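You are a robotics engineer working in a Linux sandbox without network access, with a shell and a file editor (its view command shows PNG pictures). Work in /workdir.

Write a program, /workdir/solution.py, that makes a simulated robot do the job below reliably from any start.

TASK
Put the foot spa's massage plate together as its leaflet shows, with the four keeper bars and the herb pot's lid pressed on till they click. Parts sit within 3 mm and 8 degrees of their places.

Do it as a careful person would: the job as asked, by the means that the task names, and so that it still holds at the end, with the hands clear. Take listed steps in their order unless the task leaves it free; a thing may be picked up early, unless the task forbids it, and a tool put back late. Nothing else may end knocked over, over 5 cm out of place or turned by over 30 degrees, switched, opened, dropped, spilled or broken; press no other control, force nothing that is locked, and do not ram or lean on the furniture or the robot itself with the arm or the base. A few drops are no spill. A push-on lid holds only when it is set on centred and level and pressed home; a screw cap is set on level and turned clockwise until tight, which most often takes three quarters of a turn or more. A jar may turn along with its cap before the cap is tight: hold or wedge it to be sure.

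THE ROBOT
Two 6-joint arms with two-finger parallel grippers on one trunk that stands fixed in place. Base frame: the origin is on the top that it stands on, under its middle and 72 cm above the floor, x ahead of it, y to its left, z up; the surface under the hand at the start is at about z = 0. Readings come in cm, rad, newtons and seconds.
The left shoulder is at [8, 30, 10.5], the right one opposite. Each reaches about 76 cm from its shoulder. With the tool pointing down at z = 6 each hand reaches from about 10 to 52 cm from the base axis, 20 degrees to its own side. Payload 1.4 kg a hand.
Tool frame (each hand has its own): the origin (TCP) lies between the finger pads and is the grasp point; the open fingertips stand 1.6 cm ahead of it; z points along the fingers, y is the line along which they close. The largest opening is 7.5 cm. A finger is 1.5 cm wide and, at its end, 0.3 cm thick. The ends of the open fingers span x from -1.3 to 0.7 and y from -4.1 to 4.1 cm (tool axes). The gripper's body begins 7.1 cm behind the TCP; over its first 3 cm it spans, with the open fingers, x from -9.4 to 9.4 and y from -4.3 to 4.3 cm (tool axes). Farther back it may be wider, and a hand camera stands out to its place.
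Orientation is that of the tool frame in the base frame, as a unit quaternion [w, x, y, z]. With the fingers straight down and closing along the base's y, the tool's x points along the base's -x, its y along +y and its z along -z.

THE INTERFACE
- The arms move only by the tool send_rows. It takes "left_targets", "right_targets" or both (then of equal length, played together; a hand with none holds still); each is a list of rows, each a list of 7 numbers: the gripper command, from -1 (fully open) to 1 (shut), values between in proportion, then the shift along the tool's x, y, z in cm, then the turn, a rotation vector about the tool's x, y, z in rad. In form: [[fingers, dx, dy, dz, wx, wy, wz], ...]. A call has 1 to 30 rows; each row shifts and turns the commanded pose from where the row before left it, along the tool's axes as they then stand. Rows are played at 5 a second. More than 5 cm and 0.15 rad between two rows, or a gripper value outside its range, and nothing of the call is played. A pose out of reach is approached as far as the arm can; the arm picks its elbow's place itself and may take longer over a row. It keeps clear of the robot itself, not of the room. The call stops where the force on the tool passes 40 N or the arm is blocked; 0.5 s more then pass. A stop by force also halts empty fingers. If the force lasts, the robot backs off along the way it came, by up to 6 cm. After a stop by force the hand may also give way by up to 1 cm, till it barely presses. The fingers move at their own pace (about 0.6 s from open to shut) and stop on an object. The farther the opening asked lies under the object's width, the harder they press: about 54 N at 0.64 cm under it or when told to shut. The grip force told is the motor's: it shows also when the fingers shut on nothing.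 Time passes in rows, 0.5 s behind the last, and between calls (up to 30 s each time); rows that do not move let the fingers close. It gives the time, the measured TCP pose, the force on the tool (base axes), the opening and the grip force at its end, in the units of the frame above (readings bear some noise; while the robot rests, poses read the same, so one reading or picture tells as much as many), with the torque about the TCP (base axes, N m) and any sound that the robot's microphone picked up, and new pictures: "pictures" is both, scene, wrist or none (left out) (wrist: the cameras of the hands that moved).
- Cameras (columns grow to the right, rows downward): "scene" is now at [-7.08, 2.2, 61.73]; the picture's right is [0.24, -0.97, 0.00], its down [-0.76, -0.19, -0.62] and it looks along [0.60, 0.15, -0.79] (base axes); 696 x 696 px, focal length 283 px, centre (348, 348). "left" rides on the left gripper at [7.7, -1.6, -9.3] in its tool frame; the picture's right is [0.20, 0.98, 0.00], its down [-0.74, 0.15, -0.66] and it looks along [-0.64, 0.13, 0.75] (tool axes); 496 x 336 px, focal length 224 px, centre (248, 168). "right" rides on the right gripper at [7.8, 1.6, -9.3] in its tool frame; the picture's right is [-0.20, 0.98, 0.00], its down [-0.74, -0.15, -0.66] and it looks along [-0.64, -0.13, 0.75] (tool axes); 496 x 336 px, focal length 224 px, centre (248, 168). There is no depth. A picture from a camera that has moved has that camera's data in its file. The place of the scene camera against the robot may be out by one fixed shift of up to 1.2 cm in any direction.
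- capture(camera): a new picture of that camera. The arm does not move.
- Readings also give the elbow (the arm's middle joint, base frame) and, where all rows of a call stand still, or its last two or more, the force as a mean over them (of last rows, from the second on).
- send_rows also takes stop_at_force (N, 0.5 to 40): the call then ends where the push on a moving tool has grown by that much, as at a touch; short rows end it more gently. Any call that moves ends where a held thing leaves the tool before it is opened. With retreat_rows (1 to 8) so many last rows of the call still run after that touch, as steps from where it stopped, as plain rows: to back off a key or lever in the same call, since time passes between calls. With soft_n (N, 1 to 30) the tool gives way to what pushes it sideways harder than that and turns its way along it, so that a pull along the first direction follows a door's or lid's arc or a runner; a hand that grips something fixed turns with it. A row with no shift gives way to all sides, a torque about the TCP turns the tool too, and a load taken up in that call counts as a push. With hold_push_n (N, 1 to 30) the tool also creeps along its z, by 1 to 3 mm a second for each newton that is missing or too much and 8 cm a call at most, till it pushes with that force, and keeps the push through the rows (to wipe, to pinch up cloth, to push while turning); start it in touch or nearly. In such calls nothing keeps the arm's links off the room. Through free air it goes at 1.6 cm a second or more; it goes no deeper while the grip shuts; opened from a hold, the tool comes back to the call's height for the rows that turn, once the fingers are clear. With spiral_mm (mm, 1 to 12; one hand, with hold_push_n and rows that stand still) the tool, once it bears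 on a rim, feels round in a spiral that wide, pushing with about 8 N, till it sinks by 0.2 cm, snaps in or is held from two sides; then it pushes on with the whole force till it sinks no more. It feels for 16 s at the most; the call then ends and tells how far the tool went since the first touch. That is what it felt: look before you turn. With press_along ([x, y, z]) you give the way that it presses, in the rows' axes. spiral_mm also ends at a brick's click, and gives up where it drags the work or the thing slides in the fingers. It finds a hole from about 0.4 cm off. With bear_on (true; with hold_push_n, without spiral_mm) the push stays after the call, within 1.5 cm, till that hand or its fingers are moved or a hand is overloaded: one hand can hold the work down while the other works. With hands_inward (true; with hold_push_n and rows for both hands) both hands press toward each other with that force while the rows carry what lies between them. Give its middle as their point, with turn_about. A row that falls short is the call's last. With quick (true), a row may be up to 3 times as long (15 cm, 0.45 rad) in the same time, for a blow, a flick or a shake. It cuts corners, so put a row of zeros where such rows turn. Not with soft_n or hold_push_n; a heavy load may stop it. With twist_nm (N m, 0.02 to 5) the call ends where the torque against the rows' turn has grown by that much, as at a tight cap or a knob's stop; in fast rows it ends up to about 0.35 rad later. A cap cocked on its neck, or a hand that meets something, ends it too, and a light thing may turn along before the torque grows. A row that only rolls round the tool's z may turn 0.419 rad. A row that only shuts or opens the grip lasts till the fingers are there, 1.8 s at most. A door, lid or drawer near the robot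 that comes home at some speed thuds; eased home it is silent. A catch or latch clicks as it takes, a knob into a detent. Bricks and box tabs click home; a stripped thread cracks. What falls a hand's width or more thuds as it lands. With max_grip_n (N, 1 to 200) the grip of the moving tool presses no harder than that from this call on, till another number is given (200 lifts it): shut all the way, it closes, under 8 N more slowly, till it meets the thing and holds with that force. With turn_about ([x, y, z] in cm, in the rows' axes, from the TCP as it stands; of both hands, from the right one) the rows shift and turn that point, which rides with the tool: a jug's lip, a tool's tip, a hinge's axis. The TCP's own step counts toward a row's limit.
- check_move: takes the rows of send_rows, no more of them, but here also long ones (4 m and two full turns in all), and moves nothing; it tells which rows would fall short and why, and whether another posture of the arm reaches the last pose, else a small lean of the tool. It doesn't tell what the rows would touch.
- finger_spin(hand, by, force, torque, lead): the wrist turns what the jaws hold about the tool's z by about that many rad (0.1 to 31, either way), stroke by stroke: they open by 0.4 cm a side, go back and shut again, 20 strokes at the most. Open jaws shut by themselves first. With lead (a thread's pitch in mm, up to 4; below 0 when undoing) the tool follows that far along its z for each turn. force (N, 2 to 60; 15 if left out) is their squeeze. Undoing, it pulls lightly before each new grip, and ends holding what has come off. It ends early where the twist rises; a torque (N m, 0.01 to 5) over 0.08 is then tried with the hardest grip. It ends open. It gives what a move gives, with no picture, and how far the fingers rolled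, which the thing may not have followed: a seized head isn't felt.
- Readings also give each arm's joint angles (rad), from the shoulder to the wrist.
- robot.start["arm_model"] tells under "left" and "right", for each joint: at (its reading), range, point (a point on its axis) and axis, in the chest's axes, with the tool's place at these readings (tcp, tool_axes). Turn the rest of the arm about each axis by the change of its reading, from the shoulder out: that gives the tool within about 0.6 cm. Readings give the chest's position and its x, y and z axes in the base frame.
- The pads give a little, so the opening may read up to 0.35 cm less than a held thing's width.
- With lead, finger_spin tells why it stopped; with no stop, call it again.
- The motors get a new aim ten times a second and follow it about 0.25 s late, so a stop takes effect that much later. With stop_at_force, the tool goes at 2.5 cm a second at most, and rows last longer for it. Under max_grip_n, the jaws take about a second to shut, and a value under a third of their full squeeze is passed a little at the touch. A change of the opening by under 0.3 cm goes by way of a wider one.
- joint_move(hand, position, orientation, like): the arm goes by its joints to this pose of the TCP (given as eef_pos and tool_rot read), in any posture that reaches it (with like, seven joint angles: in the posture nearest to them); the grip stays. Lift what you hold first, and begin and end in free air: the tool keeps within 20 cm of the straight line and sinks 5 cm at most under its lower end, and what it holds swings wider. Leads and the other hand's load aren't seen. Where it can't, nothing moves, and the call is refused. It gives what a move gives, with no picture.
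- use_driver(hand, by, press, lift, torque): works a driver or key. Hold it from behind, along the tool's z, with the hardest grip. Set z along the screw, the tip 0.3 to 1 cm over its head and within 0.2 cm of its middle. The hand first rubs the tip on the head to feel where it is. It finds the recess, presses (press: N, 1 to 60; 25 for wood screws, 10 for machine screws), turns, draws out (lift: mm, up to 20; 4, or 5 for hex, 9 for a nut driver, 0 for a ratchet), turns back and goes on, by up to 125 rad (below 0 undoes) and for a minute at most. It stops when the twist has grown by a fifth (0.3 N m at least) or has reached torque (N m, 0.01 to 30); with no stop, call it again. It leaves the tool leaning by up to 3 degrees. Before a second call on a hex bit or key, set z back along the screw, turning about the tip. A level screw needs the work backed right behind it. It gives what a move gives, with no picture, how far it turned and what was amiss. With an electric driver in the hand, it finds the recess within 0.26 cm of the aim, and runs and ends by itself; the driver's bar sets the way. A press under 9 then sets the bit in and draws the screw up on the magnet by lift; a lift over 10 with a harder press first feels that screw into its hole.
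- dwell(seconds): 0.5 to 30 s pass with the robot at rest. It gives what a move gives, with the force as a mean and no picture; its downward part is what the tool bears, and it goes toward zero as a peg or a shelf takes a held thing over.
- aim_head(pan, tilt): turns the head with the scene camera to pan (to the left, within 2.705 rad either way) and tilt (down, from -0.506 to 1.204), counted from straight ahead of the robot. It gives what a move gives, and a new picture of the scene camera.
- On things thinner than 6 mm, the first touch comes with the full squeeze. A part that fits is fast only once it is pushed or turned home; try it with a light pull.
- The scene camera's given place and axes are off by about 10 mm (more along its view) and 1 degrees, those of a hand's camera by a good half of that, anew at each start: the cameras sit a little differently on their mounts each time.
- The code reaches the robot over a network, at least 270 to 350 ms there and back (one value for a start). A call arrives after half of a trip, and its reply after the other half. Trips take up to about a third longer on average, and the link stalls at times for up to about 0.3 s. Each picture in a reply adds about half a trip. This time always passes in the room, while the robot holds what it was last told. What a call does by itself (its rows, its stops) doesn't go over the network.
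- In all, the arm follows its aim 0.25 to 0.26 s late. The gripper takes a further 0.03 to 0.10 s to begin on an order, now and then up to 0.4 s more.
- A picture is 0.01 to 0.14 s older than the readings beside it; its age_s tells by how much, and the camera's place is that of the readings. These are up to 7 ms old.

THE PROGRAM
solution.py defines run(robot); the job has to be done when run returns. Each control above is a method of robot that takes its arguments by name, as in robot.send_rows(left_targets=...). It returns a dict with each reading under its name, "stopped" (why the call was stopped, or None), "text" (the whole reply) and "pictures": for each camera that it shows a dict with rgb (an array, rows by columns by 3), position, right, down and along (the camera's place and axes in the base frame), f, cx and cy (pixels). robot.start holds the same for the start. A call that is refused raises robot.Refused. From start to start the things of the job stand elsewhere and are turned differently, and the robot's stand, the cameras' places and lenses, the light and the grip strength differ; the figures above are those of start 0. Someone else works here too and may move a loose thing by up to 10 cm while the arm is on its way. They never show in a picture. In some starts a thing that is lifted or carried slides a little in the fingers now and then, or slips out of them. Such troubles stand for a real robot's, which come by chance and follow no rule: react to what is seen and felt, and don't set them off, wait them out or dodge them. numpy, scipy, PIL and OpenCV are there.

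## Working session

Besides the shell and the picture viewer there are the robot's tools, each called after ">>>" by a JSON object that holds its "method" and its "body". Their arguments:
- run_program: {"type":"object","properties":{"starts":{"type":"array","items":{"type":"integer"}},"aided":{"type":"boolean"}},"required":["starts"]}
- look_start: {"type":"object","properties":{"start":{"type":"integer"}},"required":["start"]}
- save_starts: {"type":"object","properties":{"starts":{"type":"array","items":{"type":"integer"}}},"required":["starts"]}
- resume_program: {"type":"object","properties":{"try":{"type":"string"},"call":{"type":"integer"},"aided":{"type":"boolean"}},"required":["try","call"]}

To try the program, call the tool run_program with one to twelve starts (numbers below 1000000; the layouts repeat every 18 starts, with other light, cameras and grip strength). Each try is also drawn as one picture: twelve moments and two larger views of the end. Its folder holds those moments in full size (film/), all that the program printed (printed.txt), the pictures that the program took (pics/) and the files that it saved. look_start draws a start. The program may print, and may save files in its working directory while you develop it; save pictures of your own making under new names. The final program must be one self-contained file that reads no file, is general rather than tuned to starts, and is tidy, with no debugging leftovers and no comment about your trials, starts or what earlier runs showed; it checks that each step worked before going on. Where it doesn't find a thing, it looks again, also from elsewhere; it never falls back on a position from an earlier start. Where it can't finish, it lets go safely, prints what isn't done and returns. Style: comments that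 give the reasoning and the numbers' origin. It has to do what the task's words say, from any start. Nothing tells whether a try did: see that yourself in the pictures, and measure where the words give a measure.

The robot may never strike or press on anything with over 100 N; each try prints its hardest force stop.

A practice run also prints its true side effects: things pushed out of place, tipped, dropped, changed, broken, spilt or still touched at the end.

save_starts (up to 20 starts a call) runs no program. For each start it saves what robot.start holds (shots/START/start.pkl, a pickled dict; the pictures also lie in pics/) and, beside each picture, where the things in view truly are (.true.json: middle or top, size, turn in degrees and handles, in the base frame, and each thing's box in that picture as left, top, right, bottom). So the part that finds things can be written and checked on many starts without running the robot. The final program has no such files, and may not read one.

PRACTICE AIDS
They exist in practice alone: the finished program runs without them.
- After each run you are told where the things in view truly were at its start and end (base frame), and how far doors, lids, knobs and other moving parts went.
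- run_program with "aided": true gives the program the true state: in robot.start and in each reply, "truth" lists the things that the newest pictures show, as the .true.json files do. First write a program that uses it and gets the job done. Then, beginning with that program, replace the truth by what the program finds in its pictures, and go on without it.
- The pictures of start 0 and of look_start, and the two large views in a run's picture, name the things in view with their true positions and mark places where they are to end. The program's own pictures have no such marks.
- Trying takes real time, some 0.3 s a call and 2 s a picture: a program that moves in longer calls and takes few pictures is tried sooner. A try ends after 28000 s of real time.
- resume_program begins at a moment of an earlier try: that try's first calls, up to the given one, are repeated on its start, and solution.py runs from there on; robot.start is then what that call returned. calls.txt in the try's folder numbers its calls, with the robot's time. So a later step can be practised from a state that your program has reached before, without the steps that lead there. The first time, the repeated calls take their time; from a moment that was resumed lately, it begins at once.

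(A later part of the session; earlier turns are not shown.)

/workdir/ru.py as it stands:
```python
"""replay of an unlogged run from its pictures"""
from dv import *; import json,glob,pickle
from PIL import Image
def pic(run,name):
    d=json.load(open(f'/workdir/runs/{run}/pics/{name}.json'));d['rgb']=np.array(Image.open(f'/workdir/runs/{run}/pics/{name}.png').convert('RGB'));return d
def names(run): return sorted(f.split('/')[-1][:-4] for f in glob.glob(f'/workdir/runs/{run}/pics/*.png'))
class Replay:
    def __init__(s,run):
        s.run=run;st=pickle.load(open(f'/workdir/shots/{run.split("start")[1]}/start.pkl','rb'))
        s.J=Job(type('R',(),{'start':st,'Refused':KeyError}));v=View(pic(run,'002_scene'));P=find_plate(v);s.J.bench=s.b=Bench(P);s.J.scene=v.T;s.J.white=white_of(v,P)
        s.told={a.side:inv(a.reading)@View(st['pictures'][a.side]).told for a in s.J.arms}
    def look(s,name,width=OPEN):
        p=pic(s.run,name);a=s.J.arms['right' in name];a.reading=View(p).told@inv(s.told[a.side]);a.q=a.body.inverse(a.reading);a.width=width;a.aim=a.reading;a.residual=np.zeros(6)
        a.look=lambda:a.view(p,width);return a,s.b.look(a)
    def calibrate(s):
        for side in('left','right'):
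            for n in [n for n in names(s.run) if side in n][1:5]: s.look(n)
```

```bash
cd /workdir && sed -n 1250,1645p sol.py
```

```text
    yaws = np.arange(0, 180, 180 if r else 3 if kind is BAR else 15) * DEG
    scores = []
    for yaw in yaws:
        x, y = stencil_axes(np.ceil(a + r + 3), yaw)
        outside = beyond(np.abs(x) - a, np.abs(y) - b) - r
        inner, ring = outside < 0, (1 < outside) & (outside < 2.2)
        # The poorest side counts: the floor beyond the table's edge has plain ground on one side, too.
        sides = [ring & (way > 0) for way in (y, -y, x, -x)[:4 if r else 2]]
        around = np.min([filtered(plain, side / side.sum()) for side in sides], axis=0)
        scores.append(filtered(tint, inner / inner.sum()) + around - 1)
    scores, found = np.array(scores), []
    for _ in range(count):
        k, i, j = np.unravel_index(scores.argmax(), scores.shape)
        found.append((scores[k, i, j], TABLE[i, j], yaws[k]))
        x, y, _ = np.moveaxis(apply(inv(yawed(TABLE[i, j], yaws[k])), TABLE), -1, 0)
        scores[:, (np.abs(x) < 1.5 * (a + r)) & (np.abs(y) < b + r + 1.3)] = -1
    return found


# --------------------------------------------------------------------------------------
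# The bench: where everything is known to be, and how pictures tell that.
# --------------------------------------------------------------------------------------


class Part:
    def __init__(self, kind, T):
        self.kind, self.T = kind, T
        self.upright = True              # a bar may lie on its side or on its back; T leaves that out
        self.on_back = False             # known from a try, whatever its holes look like


class Seat:
    def __init__(self, kind, T):
        self.kind, self.T, self.filled = kind, T, False
        self.balks = False               # a part has lain in it that would not click
        self.doubted = False             # something happened near it that may have filled or emptied it


def level_pose(kind, place, yaw):
    """A part at rest, with its long side along that yaw."""
    return yawed(place, yaw + kind.lies * np.pi / 2) @ pose(R=kind.rest)


def screen_of(blocks):
    screen = Shape()
    for T, (a, b, r, h) in blocks:
        screen.solid(apply(T, list(itertools.product((-a - r, a + r), (-b - r, b + r), (-h, h)))))
    return screen


def in_sight(view, screen, points, margin=0.8):
    """Which points the picture shows past the screen, and steeply enough to tell where they are."""
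    view = copy.copy(view)
    view.screens = view.screens + [(screen, inv(view.T), margin)]
    return view.shows(Shape(), inv(view.T), points) & (unit(view.T[:3, 3] - points)[:, 2] > np.cos(63 * DEG))


class Bench:
    def __init__(self, plate):
        self.plate = plate               # all sightings are referred to this pose
        self.seats = [Seat(kind, plate @ pose(p, kind.rest)) for kind, places in STEPS.items() for p in places]
        self.loose = []
        self.ground, self.clutter = moved(plate, GROUND), moved(plate, CLUTTER)
        self.misses = []                 # (kind, place) where a close look found no such part

    def things(self, but=None):
        """The parts as blocks."""
        return [(thing.T, thing.kind.size) for thing in self.loose + self.filled() if thing is not but]

    def blocks(self, but=None):
        return moved(self.plate, FIXTURES + LEAFLET + CABINET) + ROBOT + self.things(but)

    def filled(self):
        return [seat for seat in self.seats if seat.filled]

    def free(self, kind):
        return [seat for seat in self.seats if seat.kind is kind and not seat.filled]

    def due(self):
        """The kind of part that the leaflet asks for next, if any."""
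        return next((seat.kind for seat in self.seats if not seat.filled), None)

    def missing(self, kind):
        return len(self.free(kind)) - sum(part.kind is kind for part in self.loose)

    def forget(self, part):
        """The part is not where it was thought to be."""
        self.misses.append((part.kind, part.T[:3, 3]))
        self.loose.remove(part)

    def doubt(self, place):
        """Marks the seats near that place for a look, but for those of later steps."""
        for seat in self.seats:
            if (seat.filled or seat.kind is self.due()) and norm((seat.T[:3, 3] - place)[:2]) < 10:
                seat.doubted = True

    def doubted(self):
        """The seats that need a look.  What lies under a part that has clicked is in place, and half hidden."""
        locks = [(seat.T, seat.kind.size) for seat in self.filled() if seat.kind.clicks]
        return [seat for seat in self.seats
                if seat.doubted and (not seat.filled or clearance(seat.T[None], seat.kind.balls, locks)[0] > 0.5)]

    def seat_at(self, part):
        """The seat of its kind in which the part lies, well or askew, if any."""
        near = (seat for seat in self.seats if seat.kind is part.kind and norm((seat.T - part.T)[:3, 3]) < 0.9)
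        return next(near, None)

    def on_plate(self, points):
        x, y, _ = np.moveaxis(apply(inv(self.plate), points), -1, 0)
        return (np.abs(x) < 8.5) & (np.abs(y) < 13)

    def on_table(self, points):
        x, y, _ = np.moveaxis(apply(inv(self.plate), points), -1, 0)
        return (x < TABLE_END) & (np.abs(y) < TABLE_SIDE)

    def outside(self, points):
        """How far outside the board these points lie."""
        return off_board(*apply(inv(self.plate), points).T[:2])

    def rested(self, kind, T):
        """T raised or lowered till the part just touches the board or the table."""
        points = apply(T, kind.balls[:, :3])
        return shifted(T, EZ * (np.where(self.outside(points) < 0, MAT, 0) - points[:, 2]).max())

    def settled(self, T):
        """A bar at T's place and yaw, leaning on the board's edge as far as brings its middle lowest."""
        pitches, rolls = turns(1, np.arange(-8, 8.1, 0.5) * DEG), turns(0, np.arange(-30, 31, 3) * DEG)
        leans = (yawed(T[:3, 3], yaw_of(T)) @ pitches[:, None] @ rolls).reshape(-1, 4, 4)
        underside = np.array([(x, y, -BAR.height, 1)
                              for x in np.linspace(-7.4, 7.4, 38) for y in np.linspace(-0.6, 0.6, 7)])
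        points = (underside @ leans.transpose(0, 2, 1))[..., :3]
        rise = (np.where(self.outside(points).T < 0, MAT, 0) - points[..., 2]).max(axis=1)
        return shifted(leans[rise.argmin()], EZ * rise.min())

    def is_beside(self, part):
        """Whether it is a bar that lies on the table, close to the board."""
        return part.kind is BAR and part.T[2, 3] < MAT and 0 < self.outside(part.T[:3, 3]) < 2.5

    # ---- From afar.

    def spot(self, view, white, blocks, least=0.27):
        """Adds those of the parts not yet accounted for that the picture shows.

        Parts in the open score 0.4 to 0.9, the edges of other things up to about 0.25, and up to
        0.1 for the rollers' vivid colours.
        """
        tint = tints(from_above(view, 1.6), white)           # 1.6: the height of most parts' middles
        x, y, _ = np.moveaxis(apply(inv(self.plate), TABLE), -1, 0)
        on_plate = (np.abs(x - 0.5) < 10) & (np.abs(y) < 14.5)
        plain = tint["mat"] + tint["wood"] + tint["glare on wood"] + on_plate * (tint["white"] + tint["grey"])
        tint["white"], tint["grey"] = tint["white"] * ~on_plate, tint["grey"] * ~on_plate
        eye, coarse = view.T[:3, 3], TABLE[2::4, 2::4] + EZ * 1.6
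        for kind, looks in LOOKS.items():
            if self.missing(kind) > 0:
                screen = screen_of(moved(self.plate, LEAFLET) + self.things() + blocks)
                seen = in_sight(view, screen, coarse.reshape(-1, 3)).reshape(coarse.shape[:2])
                seen = (np.kron(seen, np.ones((4, 4))) > 0) & self.on_table(TABLE)
                own = sum(weight * tint[colour] for colour, weight in looks.items())
                ranked = []
                for score, place, yaw in blobs(seen * own, np.where(seen, plain, 0.6), kind, self.missing(kind) + 2):
                    if kind is BAR:      # what it lacks in length lies where the view is blocked
                        place = slid(np.where(seen, own, 0.5), place, yaw)
                    height = self.rested(kind, level_pose(kind, place, yaw))[2, 3]
                    place = eye + (place + EZ * 1.6 - eye) * (eye[2] - height) / (eye[2] - 1.6)
                    score -= 0.17 * sum(k is kind and norm(p - place) < 2.5 for k, p in self.misses)
                    ranked.append((score, Part(kind, level_pose(kind, place, yaw))))
                ranked.sort(key=lambda pair: -pair[0])
                self.loose += [part for score, part in ranked[:self.missing(kind)] if score > least - 0.12 * kind.lies]

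    # ---- From close by, with a hand's camera.

    def look(self, arm):
        """A picture whose camera pose is corrected by the plate, where enough of that shows."""
        view = arm.look()
        hand = view.screens
        model, covers = copy.deepcopy(PLATE), [(arm.load.kind, arm.tool @ arm.hold)] if arm.load else []
        for seat in self.filled():
            if seat.kind is BAR:         # a bar that has clicked sits exactly, and stands in for its wall
                model.add(BAR.shape, inv(self.plate) @ seat.T)
            else:
                covers.append((seat.kind, seat.T))
        view.screens = hand + [(kind.shape, inv(view.T) @ T, 0.25) for kind, T in covers]
        view.fixed = self.fix(arm, view, model)
        if view.fixed and arm.white is None:
            arm.white = white_of(view, self.plate)
        view.screens = hand
        return view

    def fix(self, arm, view, model):
        """Learns the tool's true pose from the plate in the picture; tells whether that worked."""
        tool, doubt = arm.tool, arm.body.doubt(arm.q)
        to_tool = lever(self.plate, tool[:3, 3])
        prior = to_tool.T @ inv(9 * doubt) @ to_tool
        unsure = np.sqrt(np.trace(doubt[3:, 3:])) > 1.5 * DEG
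        fit = refine(view, model, self.plate, self.plate, prior, (8, 5, 3, 2, 2))
        if unsure or fit.share < 0.7 and fit.count > 100:
            guesses = [view.T @ pose(EZ * depth, rot(EZ * roll * DEG)) @ inv(view.T) @ self.plate
                       for depth in (-1.5, 0, 1.5) for roll in ((-6, -3, 0, 3, 6) if unsure else (0,))]
            fit = max(fit, locate(view, model, self.plate, prior, guesses, 60 if unsure else 20, 6),
                      key=lambda fit: fit.share)
        # Right fits bear out 70 to 95 % of the samples, wrong ones about half.
        if fit.share < 0.65 or fit.count < (200 if unsure else 80):
            return False
        true = self.plate @ inv(fit.T) @ tool
        arm.residual = arm.body.learn(arm.q, true, to_tool @ inv(fit.information) @ to_tool.T)
        view.T = arm.tool @ arm.mount
        return True

    def ways_to_lie(self, kind, T):
        """Groups of (pose, doubt of its height, doubt of its tilt) for a part near T, the likeliest first.

        Each group comes with whether it lies on the ground.
        """
        along = T[:3, 2 if kind.lies else 0]
        level = self.rested(kind, level_pose(kind, T[:3, 3], np.arctan2(along[1], along[0])))
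        along = level[:3, 2 if kind.lies else 0]
        across = np.cross(EZ, along)

        def leaned(axis, tilt):
            return nudged(level, np.r_[0, 0, 0, axis * tilt * DEG])

        if self.on_plate(T[:3, 3]):
            yield [(T, 0.3, 4)], False
        x, y, _ = apply(inv(self.plate) @ level, kind.balls[:, :3]).T
        outside = off_board(x, y)
        if outside.min() < 0.7 and outside.max() > -0.7:     # a part across the board's edge may lean
            edge = np.mean([x - BOARD_X[1], BOARD_X[0] - x, y - BOARD_Y[1], BOARD_Y[0] - y], axis=1).argmax()
            down = self.plate[:3, :3] @ (EX, -EX, EY, -EY)[edge]
            if kind is BAR:
                leans = [leaned(across * np.sign(along @ down) * pitch - along * np.sign(across @ down) * roll, 1)
                         for pitch, roll in ((4, 0), (7, 0), (4, 12), (3, 24))]
            else:
                leans = [leaned(np.cross(EZ, down), tilt) for tilt in (15, 24, 33)]
            yield [(level, 0.5, 1)] + [(self.rested(kind, lean), 0.5, 8) for lean in leans], True
        else:
            yield [(level, 0.25, 1)], True
        if (beyond(np.abs(x) - 8.5, np.abs(y) - 26.5) < 0).any():     # fallen on the plate or the cradles
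            axes = (across,) if kind.lies or kind is BAR else (across, along)
            leans = [level] + [leaned(axis, tilt * (10 if kind is BAR else 22)) for axis in axes for tilt in (-1, 1)]
            yield [(T, 0.3, 4)] + [(shifted(lean, EZ * rise), 1, 12) for lean in leans for rise in (0.7, 2, 3.3)], False
        if kind in (POT, PUMICE):                                     # fallen on its side
            sides = level @ turns(2, np.arange(0, 360, 20) * DEG) @ turns(0, np.pi / 2)
            yield [(self.rested(kind, side), 0.3, 3) for side in sides], False

    def fit_near(self, view, kind, shape, near):
        """The best fit of a part near that pose, and whether it lies on the ground."""
        # The survey tells a bar's yaw to 3 degrees, a roller's to 12; the lid's holes repeat every 60.
        yaws = {BAR: (-4, 0, 4), LID: range(-30, 30, 10)}.get(kind, (-12, -6, 0, 6, 12) if kind.lies else (0,))
        fit, on_ground = Fit(near, 0, 0, None), False
        # The plate's own edges can fit an outline; but no part reaches far into its floor or walls,
        # and its core not at all.
        solid = moved(self.plate, GROUND[2:] + FIXTURES[:len(WALLS)])
        body = np.vstack([kind.balls - [0, 0, 0, 0.4], 0.3 * kind.balls])
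        for group, low in self.ways_to_lie(kind, near):
            fits = []
            for T, height, tilt in group:
                axis = T[:3, 2] if kind is LID else EZ
                guesses = [nudged(T, np.r_[0, 0, 0, axis * yaw * DEG]) for yaw in yaws]
                fits.append(locate(view, shape, T, spread([1.5, 1.5, height], [tilt, tilt, 40]), guesses, 32, 3))
            fits = [fit for fit in fits if clearance(fit.T[None], body, solid)[0] > 0]
            best = max(fits, key=lambda fit: fit.merit, default=fit)
            # With more freedom an outline always fits a little better, so a clear gain is asked for.
            if best.merit > fit.merit + 0.2 and best.share > fit.share + 0.15:
                fit, on_ground = best, low
            if fit.is_sure:
                break
        if kind is BAR and on_ground:    # so thin a thing shows its distance poorly; how it must rest tells more
            ray = fit.T[:3, 3] - view.T[:3, 3]
            rest = self.settled(shifted(fit.T, ray * (self.settled(fit.T)[2, 3] - fit.T[2, 3]) / ray[2]))
            resting = spread([1, 1, 0.03 if view.fixed else 0.08], [1, 0.3, 9], rest[:3, :3])
            tight = refine(view, shape, rest, rest, resting)
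            if tight.share > min(fit.share - 0.07, 0.66):
                fit = tight
        return fit, on_ground

    def sight(self, arm, part, view):
        """Fits a loose part near where it is expected; tells whether it is there."""
        kind = part.kind
        if any(seat.kind is kind and self.is_on(seat, part.T) and self.shows_seated(arm, view, seat, part.T)
               for seat in self.seats):
            return True
        view.screens += [(shape, inv(view.T) @ self.plate, 0.05) for shape in (CRADLES, PLATE)]
        fit, on_ground = self.fit_near(view, kind, kind.shape, part.T)
        # A bar may show no holes, have swung as it rolled, or have been seen only in part.
        for along, yaw in ((0, 0), (-4, 0), (4, 0), (0, -12), (0, 12)):
            for shape in (BAR_ON_SIDE, BAR.shape)[:2 if along or yaw else 1]:
                if kind is BAR and not fit.is_sure:
                    other = self.fit_near(view, kind, shape, part.T @ yawed(EX * along, yaw * DEG))
                    if other[0].merit > fit.merit + 0.1:
                        fit, on_ground = other
        if fit.count < 30 or not self.on_table(fit.T[:3, 3]) or not self.is_real(arm, view, kind, fit):
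            return False
        # What a part on the ground seems to lack or exceed in height is the arm's error.
        drop = self.rested(kind, fit.T)[2, 3] - fit.T[2, 3]
        drop *= on_ground and abs(drop) < 0.5 and kind.round and not kind.lies and not view.fixed
        part.T = shifted(fit.T, EZ * drop)
        arm.residual[2] += drop
        part.upright = kind is not BAR or self.shows_top(view, fit.T) and not part.on_back
        return True

    def is_real(self, arm, view, kind, fit):
        """Rims, folds and walls can fit an outline; so the more ground shows inside it, the better the fit must be."""
        points = apply(fit.T, 0.6 * kind.balls[:, :3])
        points = points[view.shows(Shape(), inv(view.T), points)]
        if len(points) < len(kind.balls) / 6:
            return False
        tint = tints(sample(view.rgb, view.pixels(apply(inv(view.T), points)))[:, None].clip(0), arm.white)
        # Only colour tells the rollers apart.  Shade and mirroring lend a part a quarter of another's at most.
        if sum(tint[name].mean() for other, name in VIVID.items() if other is not kind) > 0.5:
            return False
        ground = sum(tint[name] for name in tint if name in ("mat", "wood") or "cloth" in name)[:, 0]
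        empty_seat = tint["green" if kind is LID else "white"][:, 0] * self.on_plate(points)
        return fit.share > 0.6 + 0.4 * ground.mean() + 0.8 * empty_seat.mean()

    @staticmethod
    def shows_top(view, T):
        """Whether the face that a bar turns up has holes, and not the countersunk ones of its back."""
        M, holes = inv(view.T) @ T, BAR.shape.spots[:, :3]
        holes = holes[view.shows(BAR.shape, M, holes)]
        if not len(holes):
            return True
        points = apply(M, holes)
        found, depth = find_spots(view.rgb, view.pixels(points), 0.85 * view.f * 0.28 / points[:, 2], 2)
        # A plain hole's rim has a radius of 0.28, a countersunk one's of 0.39.
        angles = np.arange(24) * np.pi / 12
        rings = np.multiply.outer((0.24, 0.32, 0.36, 0.44), np.c_[np.cos(angles), np.sin(angles), 0 * angles])
        for hole, shift in zip(holes[depth > 0.12], (found - view.pixels(points))[depth > 0.12]):
            log = np.log(sample(view.rgb, view.pixels(apply(M, hole + rings)) + shift).mean(axis=2) + 10)
            if np.abs(log[3] - log[2]).mean() > 0.75 * np.abs(log[1] - log[0]).mean():
                return False
        return depth.max() > 0.07

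    @staticmethod
    def find_in_hand(arm, view, first_hold):
        """Updates the held part's pose in the hand, where it may have slid or swung; tells if it was seen."""
        tool, shape = arm.tool, arm.load.kind.shape
        expected, axes = tool @ arm.hold, tool[:3, :3]
        fit = locate(view, shape, expected, spread([0.2, 0.06, 0.15], [2, 3, 2], axes), [expected], 6, 2)
        # The picture tells depth poorly, so a slide is assumed only where a swing about the pinch won't do.
        pinch = tool @ pose(EZ * 1.2)
        swing, slip = (arm.hold, [0.12, 0.06, 0.12], [0]), (first_hold, [1, 0.06, 0.6], [-0.4, 0.2, 0.8])
        for hold, slack, depths in (swing, slip):
            if fit.share < 0.9:
                T = tool @ hold
                guesses = [pinch @ pose(EZ * depth, rot(EY * pitch * DEG)) @ inv(pinch) @ T
                           for depth in depths for pitch in range(-32, 33, 8)]
                to_pinch = lever(T, pinch[:3, 3])
                other = locate(view, shape, T, to_pinch.T @ spread(slack, [2, 20, 2], axes) @ to_pinch,
                               guesses, 6 + 8 * len(depths), 8)
                if other.merit > fit.merit + 0.2:
                    fit = other
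        if fit.share > 0.5:
            arm.hold = inv(tool) @ fit.T
        return fit.share > 0.5

    @staticmethod
    def is_on(seat, T):
        """Within the task's 3 mm and 8 degrees; one camera tells depth, here mostly height, less well."""
        miss = twist_between(seat.kind.like(seat.T, T), T)
        turn = np.cross(miss[3:], T[:3, 0]) if seat.kind is BAR else miss[3:]
        return norm(miss[:3] * [1, 1, 0.7]) < 0.3 and norm(turn) < 5.5 * DEG

    def shows_seated(self, arm, view, seat, T):
        """Whether the picture shows a part in the seat, turned about as T is."""
        view, T = copy.copy(view), seat.kind.like(seat.T, T)
        view.screens = view.screens + [(PLATE, inv(view.T) @ self.plate, 0)]
        fit = locate(view, seat.kind.shape, T, spread(0.4, 5), [T], 8, 2)
        return self.is_real(arm, view, seat.kind, fit) and self.is_on(seat, fit.T)

    # ---- Free places.

    def stages(self, part):
        """Poses on the free mat before the plate in which to put a part down for a better grip."""
        kind = part.kind
        return self.free_places(part, (-19, -17, -14.5), range(0, 360 if kind is BAR else 180 if kind.lies else 1, 30))

    def brinks(self, part):
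        """Poses in which a bar stands tipped on the mat with one end out over the board's near edge."""
        level = self.free_places(part, [BOARD_X[0] + 3.2], (-20, 0, 20, 160, 180, 200))
        return np.array([self.rested(BAR, T @ turns(0, tip)) for T in level for tip in (-ROLL, ROLL)])

    def free_places(self, part, xs, yaws):
        kind = part.kind
        poses = np.array([self.plate @ level_pose(kind, (x, y, kind.height), yaw * DEG)
                          for x in xs for y in range(-24, 25, 4) for yaw in yaws])
        gap = clearance(poses, kind.balls, self.blocks(part) + self.ground[2:])
        return poses[gap >= min(1.2, gap.max())]


# --------------------------------------------------------------------------------------
# The job.
# --------------------------------------------------------------------------------------

DETOUR = 8                           # the cost of putting a part down and gripping it anew
PATIENCE = 14                        # troubles in a row after which the job is given up
PLACES = TABLE[4::8, 4::8].reshape(-1, 3) + EZ * 1.6     # a coarse grid of where a part may lie
```

```bash
cd /workdir && sed -n 1645,2210p sol.py
```

```text
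PLACES = TABLE[4::8, 4::8].reshape(-1, 3) + EZ * 1.6     # a coarse grid of where a part may lie


class Job:
    def __init__(self, robot):
        self.robot = robot
        self.setbacks = (Trouble, robot.Refused, ValueError)     # numpy raises the last on a degenerate fit
        self.arms = []
        self.arms += [Arm(robot, side, self.arms) for side in ("left", "right")]
        self.busy = None                 # the arm that is over the table
        self.bench = self.scene = self.white = None
        self.hidden = None               # which of the PLACES the last survey could not see

    # ---- Getting about.

    def make_way(self, arm):
        """Only one arm works at a time; the other one waits beside the table."""
        if self.busy not in (None, arm):
            self.go(self.busy, self.busy.park)
        self.busy = arm

    def go(self, arm, T):
        self.make_way(arm)
        arm.travel(T, self.bench.ground + self.bench.blocks(), self.bench.clutter)

    def viewpoint(self, arm, target, roll, distance):
        """Takes the hand to where it points at the target, rolled by about that much, if it can."""
        poses = np.array([arm.leaning(target, pitch * DEG, (roll + more) * DEG) @ pose(-EZ * distance)
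                          for pitch in range(-20, 50, 8) for more in (0, -20, 20)])
        cost = awkwardness(arm, poses, [OPEN], self.bench.clutter, self.bench.blocks())
        if np.isfinite(cost.min()):
            arm.opening = OPEN
            self.go(arm, poses[cost.argmin()])
        return np.isfinite(cost.min())

    # ---- Finding things.

    def begin(self):
        """Swings both arms aside and finds the plate; the head looks again from other angles if need be."""
        rows = {}
        for arm in self.arms:
            rows.update(arm.rows(list(arm.body.forward(np.linspace(arm.q, arm.body.inverse(arm.park), 21)))[1:]))
        reply = self.robot.send_rows(**rows)
        for arm in self.arms:
            arm.read(reply)
            arm.aim = arm.reading if reply["stopped"] or "out of reach" in reply["text"] else arm.park
        for pan, tilt in ((0, 1), (0.3, 0.9), (-0.3, 0.9), (0, 0.7), (0, 1.2)):
            view = View(self.robot.aim_head(pan=pan, tilt=tilt)["pictures"]["scene"])
            plate = find_plate(view)
            if plate is not None:
                self.bench, self.scene, self.white = Bench(plate), view.T, white_of(view, plate)
                return
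        raise Trouble("the massage plate was not found")

    def glance(self):
        """Adds the parts that the scene camera shows past the arms; gives which of the PLACES it cannot see."""
        blocks = list(FEET)
        for arm in self.arms:
            joints = [arm.body.base[:3, 3] * [1, 1, 0], *arm.body.joints(arm.q)]
            blocks += [(pose((a + b) / 2, turn_between(EZ, b - a)), (half, half, 0, norm(b - a) / 2 + 1))
                       for a, b, half in zip(joints, joints[1:], (3, 1.8, 3, 3))]
            blocks += moved(arm.tool, [box_block((-10, 11), (-6, 6), (-17, 2))])
        view = View(self.robot.capture(camera="scene")["pictures"]["scene"], self.scene)
        self.bench.spot(view, self.white, blocks)
        return ~in_sight(view, screen_of(blocks), PLACES, 2.5)

    def survey(self):
        """Finds all loose parts anew with the scene camera."""
        self.make_way(None)
        self.bench.loose = []
        self.hidden = self.glance()

    def calibrate(self, arm):
        """Looks at the plate with the wrist in different postures, which shows the joints' errors."""
        for roll, y in ((0, 0), (65, 5), (-65, -5), (30, -3), (-30, 3), (0, 0)):
            if len(arm.body.sightings) < 3 and self.viewpoint(arm, apply(self.bench.plate, (0, y, WALL)), roll, 10):
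                self.bench.look(arm)
        if len(arm.body.sightings) < 2:
            raise Trouble(f"the {arm.side} camera does not find the plate")

    def lookouts(self, arm):
        """Tool poses high over the table, each with the PLACES that the hand's camera sees from there."""
        bench, view = self.bench, arm.view(self.robot.start["pictures"][arm.side], OPEN)
        foot, screen = arm.body.base[:3, 3] * [1, 1, 0], screen_of(bench.blocks())
        poses = np.array([arm.leaning(foot + rot(EZ * bearing * DEG) @ (reach, 0, 19), pitch * DEG, roll * DEG)
                          for reach in (16, 25, 34, 43) for bearing in range(-100, 101, 25)
                          for pitch in (-30, -5, 20) for roll in (-70, 0, 70)])
        for T in poses[awkwardness(arm, poses, [OPEN], bench.clutter, bench.blocks()) < 7]:
            view.T = T @ arm.mount
            yield arm, T, in_sight(view, screen, PLACES, 1.5)

    def searching(self):
        """Looks for parts from one place after another, first where the survey could not see."""
        bench, hidden = self.bench, self.hidden
        for arm in self.arms:            # what lies under a waiting arm shows when that is swung inward
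            self.go(arm, arm.leaning((34, 0.3 * arm.body.base[1, 3], 14), 5 * DEG, 0))
            hidden = hidden & self.glance()
            yield
        lookouts = [lookout for arm in self.arms for lookout in self.lookouts(arm)]
        reach = np.min([norm((PLACES - arm.body.base[:3, 3])[:, :2], axis=1) for arm in self.arms], axis=0)
        chance = np.where(hidden, 1, np.where(self.hidden, 0.3, 0.05)) * (reach < 66) * bench.on_table(PLACES)
        for _ in range(10):
            arm, T, seen = max(lookouts, key=lambda lookout: chance[lookout[2]].sum())
            chance[seen] *= 0.2
            self.calibrate(arm)
            self.make_way(arm)
            arm.opening = OPEN
            if arm.is_allowed(T, T, bench.ground + bench.blocks(), bench.clutter):
                self.go(arm, T)
                bench.spot(bench.look(arm), arm.white, ROBOT, 0.35)
                yield

    def search(self, kind):
        bench = self.bench
        if not any(part.kind is kind for _ in self.searching() for part in bench.loose):
            bench.misses = [(other, place) for other, place in bench.misses if other is not kind]
            raise Trouble(f"no {kind.name} was found")

    # ---- Planning.

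    def putting(self, arm, kind, grips, but=None):
        """For each grip, the cost of bringing a part so held to each free seat."""
        bench = self.bench
        costs = np.array([best_grips(arm, kind, seat.T, grips, LEAVE_GAP, bench.ground, bench.blocks(but))[0]
                          for seat in bench.free(kind)])
        along = grips[:, 0] @ np.r_[TIPS, 1]
        # Held beyond its holes, a bar would tip as it is pressed on.  Held at the hole on the
        # camera's side, it hides the other one behind the fingers.
        return np.where(np.abs(along) > 3.5, np.inf, costs + 3 * (along * grips[:, 0, 0] > 1))

    def onward(self, part):
        """For each arm and grip, the least cost of seating or rolling the part; and the most that is worth paying."""
        bench, kind = self.bench, part.kind
        if part.upright:
            costs = {arm: self.putting(arm, kind, kind.grips, part).min(axis=0) for arm in self.arms}
        else:
            poses = bench.brinks(part)[:, None] @ kind.grips
            costs = {arm: awkwardness(arm, poses, [kind.width + ROLL_GAP], bench.ground, bench.blocks(part)).min(axis=0)
                     for arm in self.arms}
        best = min(cost.min() for cost in costs.values())
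        if not np.isfinite(best):
            raise Trouble(f"no hand can go on with the {kind.name}")
        return costs, best + DETOUR

    def plan(self, part, arms, near=None):
        """The best (cost, arm, tool pose, gap of the fingers) for taking the part, with an eye to what follows."""
        bench, kind = self.bench, part.kind
        onward, limit = self.onward(part)
        # Each way is: its extra cost, the part's pose as the fingers take it, their gap, and the ground.
        ways = [(0, part.T, TAKE_GAP, bench.ground), (4, part.T, LEAVE_GAP, bench.ground)]
        if kind is BAR:                  # fingers that come down on a bar aslant turn it square as they shut
            ways += [(3, part.T @ turns(0, lean * DEG), TAKE_GAP, bench.ground) for lean in (-22, 22)]
        if bench.is_beside(part):        # close along the board, it can be had with one finger down on the mat
            ways.append((DETOUR, part.T, TAKE_GAP, bench.ground[:1]))
        best = (np.inf, None, None, None)
        for (extra, T, gap, ground), arm in itertools.product(ways, arms):
            later = extra + 0.8 * kind.shallowness + (arm is not self.busy) + np.minimum(onward[arm], limit)
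            if later.min() < best[0]:
                cost, poses = best_grips(arm, kind, T, kind.grips, gap, ground, bench.blocks(part), near)
                if (cost + later).min() < best[0]:
                    best = ((cost + later).min(), arm, poses[(cost + later).argmin()], gap)
        return best

    def allowed_plan(self, part, arms, near=None):
        """The best arm and tool pose that the robot's guard lets pass; the arm's opening is set for it."""
        bench = self.bench
        for _ in range(12):
            _, arm, T, gap = self.plan(part, arms, near)
            if arm is None:
                break
            self.make_way(arm)
            arm.opening = part.kind.width + gap
            if arm.is_allowed(shifted(T, way_out(T) * STANDOFF), T, bench.ground + bench.blocks(), bench.clutter):
                return arm, T
            arm.failures.append(T)
        return None, None

    # ---- Handling.

    def approach(self, part):
        """Brings a hand over the part and finds it exactly; gives the arm and the pose for gripping.

        Gives None where there is no grip, or where several have failed.
        """
        failures = np.array([T for arm in self.arms for T in arm.failures]).reshape(-1, 4, 4)
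        if len(failures) and (clearance(failures, np.zeros((1, 4)), [(part.T, part.kind.size)]) < 2).sum() > 3:
            return None, None
        arm, T = self.allowed_plan(part, self.arms)
        for _ in range(5):
            if arm is None:
                break
            if len(arm.body.sightings) < 2:
                self.calibrate(arm)
                arm, T = self.allowed_plan(part, self.arms)
                continue
            arm.opening = OPEN
            self.go(arm, shifted(T, way_out(T) * STANDOFF))
            if not self.bench.sight(arm, part, self.bench.look(arm)):
                self.bench.forget(part)
                arm.failures.append(T)
                raise Trouble(f"the {part.kind.name} is not where it was seen")
            before, looked = T, arm
            arm, T = self.allowed_plan(part, [arm], arm.tool)
            if arm is None:
                arm, T = self.allowed_plan(part, self.arms)
            # The look holds good only for about the same posture of the arm.
            if arm is looked and norm(twist_between(before, T) / np.repeat([4, 0.6], 3)) < 1:
                return arm, T
        return None, None

    def take(self, arm, part, T):
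        bench, kind, out = self.bench, part.kind, way_out(T)
        arm.failures.append(T)           # till it has proved good
        arm.settle(shifted(T, out * 2 * kind.height), 0.15)
        arm.glide((shifted(T, -0.05 * EZ), 0.3))
        if clearance(T[None], arm.balls(), bench.ground)[0] < 0:
            # The finger on the mat slides off its edge, drops in behind the bar and pushes that clear.
            away = max(T[:3, 1], -T[:3, 1], key=lambda way: bench.outside(T[:3, 3] + way))
            T = shifted(T, 1.6 * away * [1, 1, 0])
            arm.glide((T, 0.15))
        arm.sink(T)
        if arm.tool[2, 3] - T[2, 3] > 0.4:
            raise Trouble(f"the fingers met something beside the {kind.name}")
        arm.set_fingers(0)
        if abs(arm.width - kind.width) > 0.4:
            bench.forget(part)
            raise Trouble(f"the fingers missed the {kind.name}")
        arm.failures.pop()
        bench.loose.remove(part)
        # The shut fingers centre the part and square it to their faces.
        hold = inv(arm.tool) @ part.T
        axis = hold[:3, 2 if kind.round else 0]
        square = turn_between(axis, axis * [1, 0, 1])
        if kind is BAR:
            side = square @ hold[:3, 1]
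            square = turn_between(side, EY * np.sign(side[1])) @ square
        arm.load, arm.hold = part, pose(hold[:3, 3] * [1, 0, 1], square @ hold[:3, :3])
        arm.glide((shifted(T, EZ * 2), 0.5), (shifted(T, EZ * STANDOFF), 1.3))

    def present(self, arm, seat, first_hold):
        """Lines the held part up just above its seat; gives the tool's pose for the seat, or None."""
        bench, kind = self.bench, seat.kind
        hover = EZ * (kind.entry + 0.5)
        planned, low = None, False
        for _ in range(7):
            # A part that has shifted much in the fingers calls for another posture, and another look.
            if planned is None or norm(twist_between(planned, arm.hold) / np.repeat([0.5, 0.12], 3)) > 1:
                cost, (T,) = best_grips(arm, kind, seat.T, inv(arm.hold)[None], LEAVE_GAP, bench.ground, bench.blocks())
                if not np.isfinite(cost[0]):
                    return None
                self.go(arm, shifted(T, hover + 1.7 * EZ))
                planned, low = arm.hold, False
            else:
                arm.settle(shifted(T, hover), 0.1)
                low = True
            view, before = bench.look(arm), arm.hold
            if not bench.find_in_hand(arm, view, first_hold):
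                return None
            T = kind.like(seat.T, arm.tool @ arm.hold) @ inv(arm.hold)
            if low and norm(twist_between(before, arm.hold) / np.repeat([0.2, 0.05], 3)) < 1:
                if not arm.is_at(shifted(T, hover), 0.06):
                    arm.settle(shifted(T, hover), 0.06)
                if norm((arm.tool - T)[:2, 3]) < 0.2:        # the chamfers make up for so much
                    return T
        return None

    @staticmethod
    def lower(arm, kind, T):
        """Lowers the held part into its seat; tells whether it got there, and clicked if it should.

        The arm is soft, about 14 N for each cm that its aim lies too deep, so the aim sets the push:
        4 N for a part that just drops in, and up to 22 N for one that has to click.
        """
        snaps = arm.snaps
        depths = (0.3, 0.6, 0.9, 1.2, 1.6) if kind.clicks else (0.25, 0.55)
        for level in [kind.entry - 0.9] * (kind.entry > 1.5) + [-depth for depth in depths]:
            arm.glide((shifted(T, EZ * level), 0.25))
            height = arm.tool[2, 3] - T[2, 3]
            if arm.snaps > snaps or not kind.clicks and level < 0 and height < 0.25:
                return True
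            if height > max(level, 0) + 0.55 and not -0.5 < level < 0:
                break
        return False

    def let_go(self, arm):
        """Eases the push, opens the fingers and draws them out; gives the part's pose."""
        T, kind = arm.tool, arm.load.kind
        arm.load = None
        arm.glide((T, 0.3))
        arm.set_fingers(arm.width + LEAVE_GAP + 0.1)
        arm.glide((shifted(T, way_out(T) * (kind.height + 1.2)), 0.5), (shifted(T, way_out(T) * STANDOFF), 1))
        arm.opening = OPEN
        return T @ arm.hold

    def seat(self, arm):
        """Puts the held part in a free seat; tells whether it has let go of it there."""
        bench, part, first_hold = self.bench, arm.load, arm.hold
        kind = part.kind
        cost = self.putting(arm, kind, inv(arm.hold)[None])[:, 0]
        if cost.min() > self.onward(part)[1] + 2:
            return False
        seat, silent = bench.free(kind)[cost.argmin()], 0
        for _ in range(3):
            T = self.present(arm, seat, first_hold)
            if T is None:
                break
            home, down = self.lower(arm, kind, T), arm.tool[2, 3] - T[2, 3] < 0.15
            # A lid that is down but has not clicked will lie level once it is free, and is pressed then.
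            if home or down and kind is LID:
                part.T, seat.balks = self.let_go(arm), False
                seat.filled = kind.clicks or bench.shows_seated(arm, bench.look(arm), seat, part.T)
                if not seat.filled:
                    bench.loose.append(part)
                return True
            silent += down
            print(f"the {kind.name} did not go in; lifting it for another try")
            arm.failures.append(T)
            bench.doubt(seat.T[:3, 3])
            arm.glide((shifted(T, EZ * (kind.entry + 2.2)), 0.5))
        if kind is BAR and silent == 3:  # on its back it goes over the pegs, but cannot click
            part.upright, part.on_back = False, True
        return False

    def put(self, arm, T, rest):
        """Brings the held part down on the mat, where it will come to rest in that pose."""
        self.go(arm, shifted(T, 3 * EZ))
        self.bench.look(arm)
        arm.settle(shifted(T, 0.8 * EZ), 0.3)
        arm.glide((shifted(T, -0.2 * EZ), 0.25))
        arm.load.T = rest
        self.bench.loose.append(arm.load)

    def roll(self, arm):
        """Lays the held bar on its next face; tells whether the grip allows that.

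        The gripped end stands out over the board's edge, which leaves room for the lower finger.
        """
        bench, part = self.bench, arm.load
        brinks = bench.brinks(part)
        cost = awkwardness(arm, brinks @ inv(arm.hold), [BAR.width + ROLL_GAP], bench.ground, bench.blocks())
        if not np.isfinite(cost.min()):
            return False
        brink = brinks[cost.argmin()]
        self.put(arm, brink @ inv(arm.hold), bench.settled(brink))
        arm.load, part.upright, part.on_back = None, True, False
        arm.set_fingers(BAR.width + ROLL_GAP)
        # Drawn out upward, the lower finger would tip the bar back.
        T = shifted(arm.tool, -2 * unit(arm.tool[:3, 2] * [1, 1, 0]))
        arm.glide((T, 0.4), (shifted(T, way_out(T) * STANDOFF), 1))
        return True

    def set_down(self, arm):
        """Puts the held part on the mat where it can best be taken again."""
        bench, part = self.bench, arm.load
        kind, blocks = part.kind, bench.blocks()
        stages = bench.stages(part)
        # A part that sits too askew in the fingers is put down leaning, and drops level.
        for pitch in (0, -14, 14, -28, 28):
            poses = stages[:, None] @ kind.spins[:None if kind.round else 1] @ inv(turns(1, pitch * DEG) @ arm.hold)
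            heights = (poses @ arm.hold)[..., 2, :]
            poses[..., 2, 3] += MAT - heights[..., 3] - (heights[..., :3] @ kind.balls[:, :3].T).min(axis=-1)
            cost = awkwardness(arm, poses, [kind.width + LEAVE_GAP], bench.ground, blocks)
            if np.isfinite(cost.min()):
                break
        else:
            raise Trouble(f"there is no place to put the {kind.name} down")
        poses, cost = poses[np.arange(len(cost)), cost.argmin(axis=1)], cost.min(axis=1)
        onward = self.onward(part)[0]
        choice = [i for i in np.argsort(cost)[:40:2] if np.isfinite(cost[i])]
        later = [min((best_grips(other, kind, stages[i], kind.grips, TAKE_GAP, bench.ground, blocks)[0]
                      + onward[other]).min() for other in self.arms) for i in choice]
        best = choice[np.argmin(cost[choice] + np.minimum(later, 99))]
        self.put(arm, poses[best], stages[best])
        self.let_go(arm)

    def hover(self, part, but):
        """Looks at a part from above; gives the arm, and the pose in which its shut fingertips would
        touch the part's top where that was expected.  Gives None if it is not seen from two sides."""
        bench = self.bench
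        poses = shifted(FINGERTIP, part.T[:3, 3] + EZ * part.kind.height)
        for _ in range(2):
            costs = {arm: awkwardness(arm, poses, [0], bench.ground, bench.blocks(but)) for arm in self.arms}
            arm = min(costs, key=lambda arm: costs[arm].min() + (arm is not self.busy))
            if np.isfinite(costs[arm].min()):
                T = poses[costs[arm].argmin()]
                self.calibrate(arm)
                arm.opening = OPEN
                self.go(arm, shifted(T, STANDOFF * EZ))
                if bench.sight(arm, part, bench.look(arm)):
                    return arm, T
                poses = poses[poses[:, :3, 1] @ T[:3, 1] < np.cos(40 * DEG)]
        return None, None

    def inspect(self, seat):
        """Finds out from close by whether a seat holds its part; if so, gives what `hover` gives."""
        bench, part = self.bench, Part(seat.kind, seat.T)
        arm, T = self.hover(part, seat)
        # A part that has yet to click may stand a little high and aslant.
        there = norm(part.T[:2, 3] - seat.T[:2, 3]) < 0.4 if seat.kind.clicks else bench.is_on(seat, part.T)
        seat.doubted, seat.filled = False, bool(arm and there and not seat.balks)
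        if arm:
            bench.loose = [other for other in bench.loose
                           if other.kind is not part.kind or norm((other.T - part.T)[:2, 3]) > 2.5]
            if not seat.filled:
                bench.loose.append(part)
        return (arm, T) if seat.filled else (None, None)

    def press(self, seat):
        """Presses on a seated part with the shut fingertips, if it is still there."""
        arm, T = self.inspect(seat)
        if arm:
            arm.set_fingers(0)
            arm.settle(shifted(T, EZ), 0.1)
            self.lower(arm, seat.kind, T)
            arm.glide((shifted(T, STANDOFF * EZ), 0.7))

    def drag(self, part):
        """Draws a part that cannot be gripped toward the open, by pressing on its top with about 7 N."""
        bench, kind, expected = self.bench, part.kind, part.T
        arm, T = self.hover(part, part)
        if arm is None:
            bench.forget(part)
            raise Trouble(f"no hand can get at the {kind.name}")
        T = shifted(T, part.T[:3, 3] - expected[:3, 3])
        along = part.T[:3, 2 if kind.lies else 0]
        steps = 2.5 * turns(2, np.arctan2(along[1], along[0]) + np.arange(8) * np.pi / 4)[:, :3, 0]
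        step = max(steps, key=lambda step: clearance(shifted([part.T] * 4, np.outer((0.2, 0.4, 0.7, 1), step)),
                                                     kind.balls, bench.blocks(part)).sum())
        arm.set_fingers(0)
        arm.settle(shifted(T, EZ), 0.2)
        pressed = shifted(T, -0.5 * EZ)
        arm.glide((pressed, 0.25), (shifted(pressed, step), 0.25), (shifted(T, step + STANDOFF * EZ), 0.7))
        part.T = shifted(part.T, 0.7 * step)     # it slides all the way, or rolls half of it
        for arm in self.arms:
            arm.failures = []

    # ---- The whole.

    def unclicked(self):
        """How many of the seated parts that clicked have been heard to come off again."""
        return sum(seat.kind.clicks for seat in self.bench.filled()) - sum(arm.snaps - arm.pops for arm in self.arms)

    def secure(self):
        """Presses the parts that should have clicked, the nearest to the hand first, till all have."""
        place = (self.busy or self.arms[0]).tool[:3, 3]
        seats = [seat for seat in self.bench.filled() if seat.kind.clicks]
        seats.sort(key=lambda seat: norm(seat.T[:3, 3] - place))
        for seat in seats:
            if self.unclicked() > 0:
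                self.press(seat)
        if self.unclicked() > 0:         # the likeliest one is to be taken off and put on anew
            seats[0].filled, seats[0].balks = False, True
            self.bench.loose.append(Part(seats[0].kind, seats[0].T))

    def fit_one(self, kind):
        """Takes one part of this kind a step further: into its seat, or to a better place."""
        bench = self.bench
        bench.loose = [part for part in bench.loose if bench.free(part.kind)]    # the others were misread
        if not any(part.kind is kind for part in bench.loose):
            self.search(kind)
        parts = [part for part in bench.loose if part.kind is kind]
        # Where none of them can be gripped, another part that lies in the way is moved.
        parts += [other for other in bench.loose if other.kind is not kind
                  and clearance(other.T[None], other.kind.balls, [(part.T, kind.size) for part in parts])[0] < 1.5]
        # Whatever has fallen on the plate is cleared first, then what lies askew in a seat, from the top down.
        fallen = sorted((part for part in bench.loose if bench.on_plate(part.T[:3, 3])), key=lambda part: -part.T[2, 3])
        parts = [part for part in fallen if not bench.seat_at(part)] or fallen[:1] or parts
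        part = min(parts, key=lambda part: self.plan(part, self.arms)[0] + 99 * (part.kind is not kind))
        arm, T = self.approach(part)
        if arm is None:
            return self.drag(part)
        seat = bench.seat_at(part)       # it may have fallen into its seat, or be one that was put there
        if seat and (seat.filled or not seat.balks and bench.is_on(seat, part.T)):
            seat.filled = True
            bench.loose.remove(part)
            return
        self.take(arm, part, T)
        if part.kind is not kind or not (self.seat(arm) if part.upright else self.roll(arm)):
            self.set_down(arm)

    def recover(self):
        """Frees the hand, and finds out anew where everything lies."""
        arm, bench = self.busy, self.bench
        known = list(bench.loose)
        if arm:
            bench.doubt(arm.tool[:3, 3])
            if arm.load and arm.width < arm.load.kind.width - 0.5:
                fallen, arm.load = arm.load, None
                known.append(Part(fallen.kind, bench.rested(fallen.kind, arm.tool @ arm.hold)))
            if not arm.load:
                arm.set_fingers(arm.width + LEAVE_GAP)
            arm.glide((shifted(arm.tool, EZ * np.clip(9 - arm.tool[2, 3], 1, STANDOFF)), 0.6))
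            if arm.load:
                self.set_down(arm)
        self.survey()
        # Pale parts do not stand out on the plate: they are looked for where they were last.
        for part in known:
            if bench.missing(part.kind) > 0 and all(norm((part.T - other.T)[:3, 3]) > 2.5 for other in bench.loose):
                bench.loose.append(part)

    def step(self):
        """Does what is due next; tells whether there was anything."""
        bench = self.bench
        if bench.doubted():
            for seat in bench.doubted():
                self.inspect(seat)
        elif self.unclicked() > 0:
            self.secure()
        elif bench.due():
            self.fit_one(bench.due())
        else:
            return False
        return True

    def work(self):
        self.begin()
        self.survey()
        upset, most, idle = False, 0, 0
        while idle < PATIENCE:
            try:
                if upset:
                    self.recover()
                    upset = False
                elif self.step():
                    idle += 0.5
                else:
                    return
            except self.setbacks as trouble:
                print("trouble:", trouble)
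                upset, idle = True, idle + 1
            if len(self.bench.filled()) > most:
                most, idle = len(self.bench.filled()), 0
                for arm in self.arms:
                    arm.failures = []

    def finish(self):
        """Leaves nothing in the fingers and the hands clear of everything."""
        arm = self.busy
        if arm and arm.load:
            # Straight down, till the part rests on whatever lies below.
            T = self.bench.rested(arm.load.kind, arm.tool @ arm.hold) @ inv(arm.hold)
            try:
                arm.play(arm.line((T, 0.3)), stop_at_force=12)
            except Trouble:
                pass
            self.let_go(arm)
        self.make_way(None)

    def report(self):
        if not self.bench:
            print("not done: nothing was fitted")
            return
        left = [f"{len(self.bench.free(kind))} x {kind.name}" for kind in STEPS if self.bench.free(kind)]
        left += ["pressing home a part that came loose"] * (self.unclicked() > 0)
        print("not done: " + ", ".join(left) if left else "done: all parts are in place; the bars and the lid clicked")


def run(robot):
    job = Job(robot)
    for stage in (job.work, job.finish):
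        try:
            stage()
        except job.setbacks as trouble:
            print("trouble:", trouble)
    job.report()
```

```bash
cd /workdir && cat stub.py; cat sm.sh; ls LIMIT 2>&1; cat u10.py
```

```text
import sys; sys.path.insert(0,'/workdir')
from dev import run
# sm.sh run... : unusual events
for r in "$@"; do echo "== $r"; grep -E ">>|DRAG|PRESS|SET_DOWN|ROLL|SEARCH|STAGE|FAILED|pop|(sight|hand|check).*NO|NOT UPRIGHT|Error|short|stopped" /workdir/runs/$r/notes.txt | cut -c1-110 | sed 's/  */ /g' | grep -v "done: all" | tr '\n' ';'; echo; done
ls: cannot access 'LIMIT': No such file or directory
from ru import *
R=Replay('025_start212');b=R.b;J=R.J;R.calibrate();a=J.arms[0];v=a.view(pic(R.run,'289_left'),OPEN)
for x in(0,1,3,4):
    row=[]
    for i in range(15):
        T=BAR.grips[x*15+i];C=shifted(T,way_out(T)*STANDOFF)@a.mount;v.T=C
        row.append(v.shows(Shape(),inv(C),BAR.balls[:,:3]).mean())
    print((-6,-2.5,0,2.5,6)[x],np.round(row,2))
for k in(BROWN,POT,LID):
    row=[]
    for i in range(15):
        T=pose(R=k.rest)@k.grips[i];T=max(pose(R=k.rest)@k.spins@k.grips[i],key=lambda T:-T[2,2]);C=shifted(T,way_out(T)*STANDOFF)@a.mount;v.T=C
        row.append(v.shows(Shape(),inv(C)@pose(R=k.rest),k.balls[:,:3]).mean())
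    print(k.name,np.round(row,2))
a,v=R.look('289_left');T=level_pose(BAR,(13.6,22.9,.55),102*DEG)
G=inv(T)@shifted(a.tool,-way_out(a.tool)*STANDOFF);print(apply(G,np.array(TIPS)),np.arccos(-G[2,2])/DEG,v.shows(Shape(),inv(v.T)@T,BAR.balls[:,:3]).mean())
im=v.rgb.astype(np.uint8).copy()
for p in v.pixels(apply(inv(v.T)@T,BAR.balls[:,:3])): cv2.circle(im,tuple(p.astype(int)),1,(0,255,0),-1)
s=View(pic(R.run,'293_scene'),J.scene);im2=up(s.rgb.astype(np.uint8),3)
for p in s.pixels(apply(inv(s.T)@T,BAR.balls[:,:3])): cv2.circle(im2,tuple((p*3+1).astype(int)),1,(0,255,0),-1)
mont([im,im2[1150:1486,400:896]],2,'u10')
```

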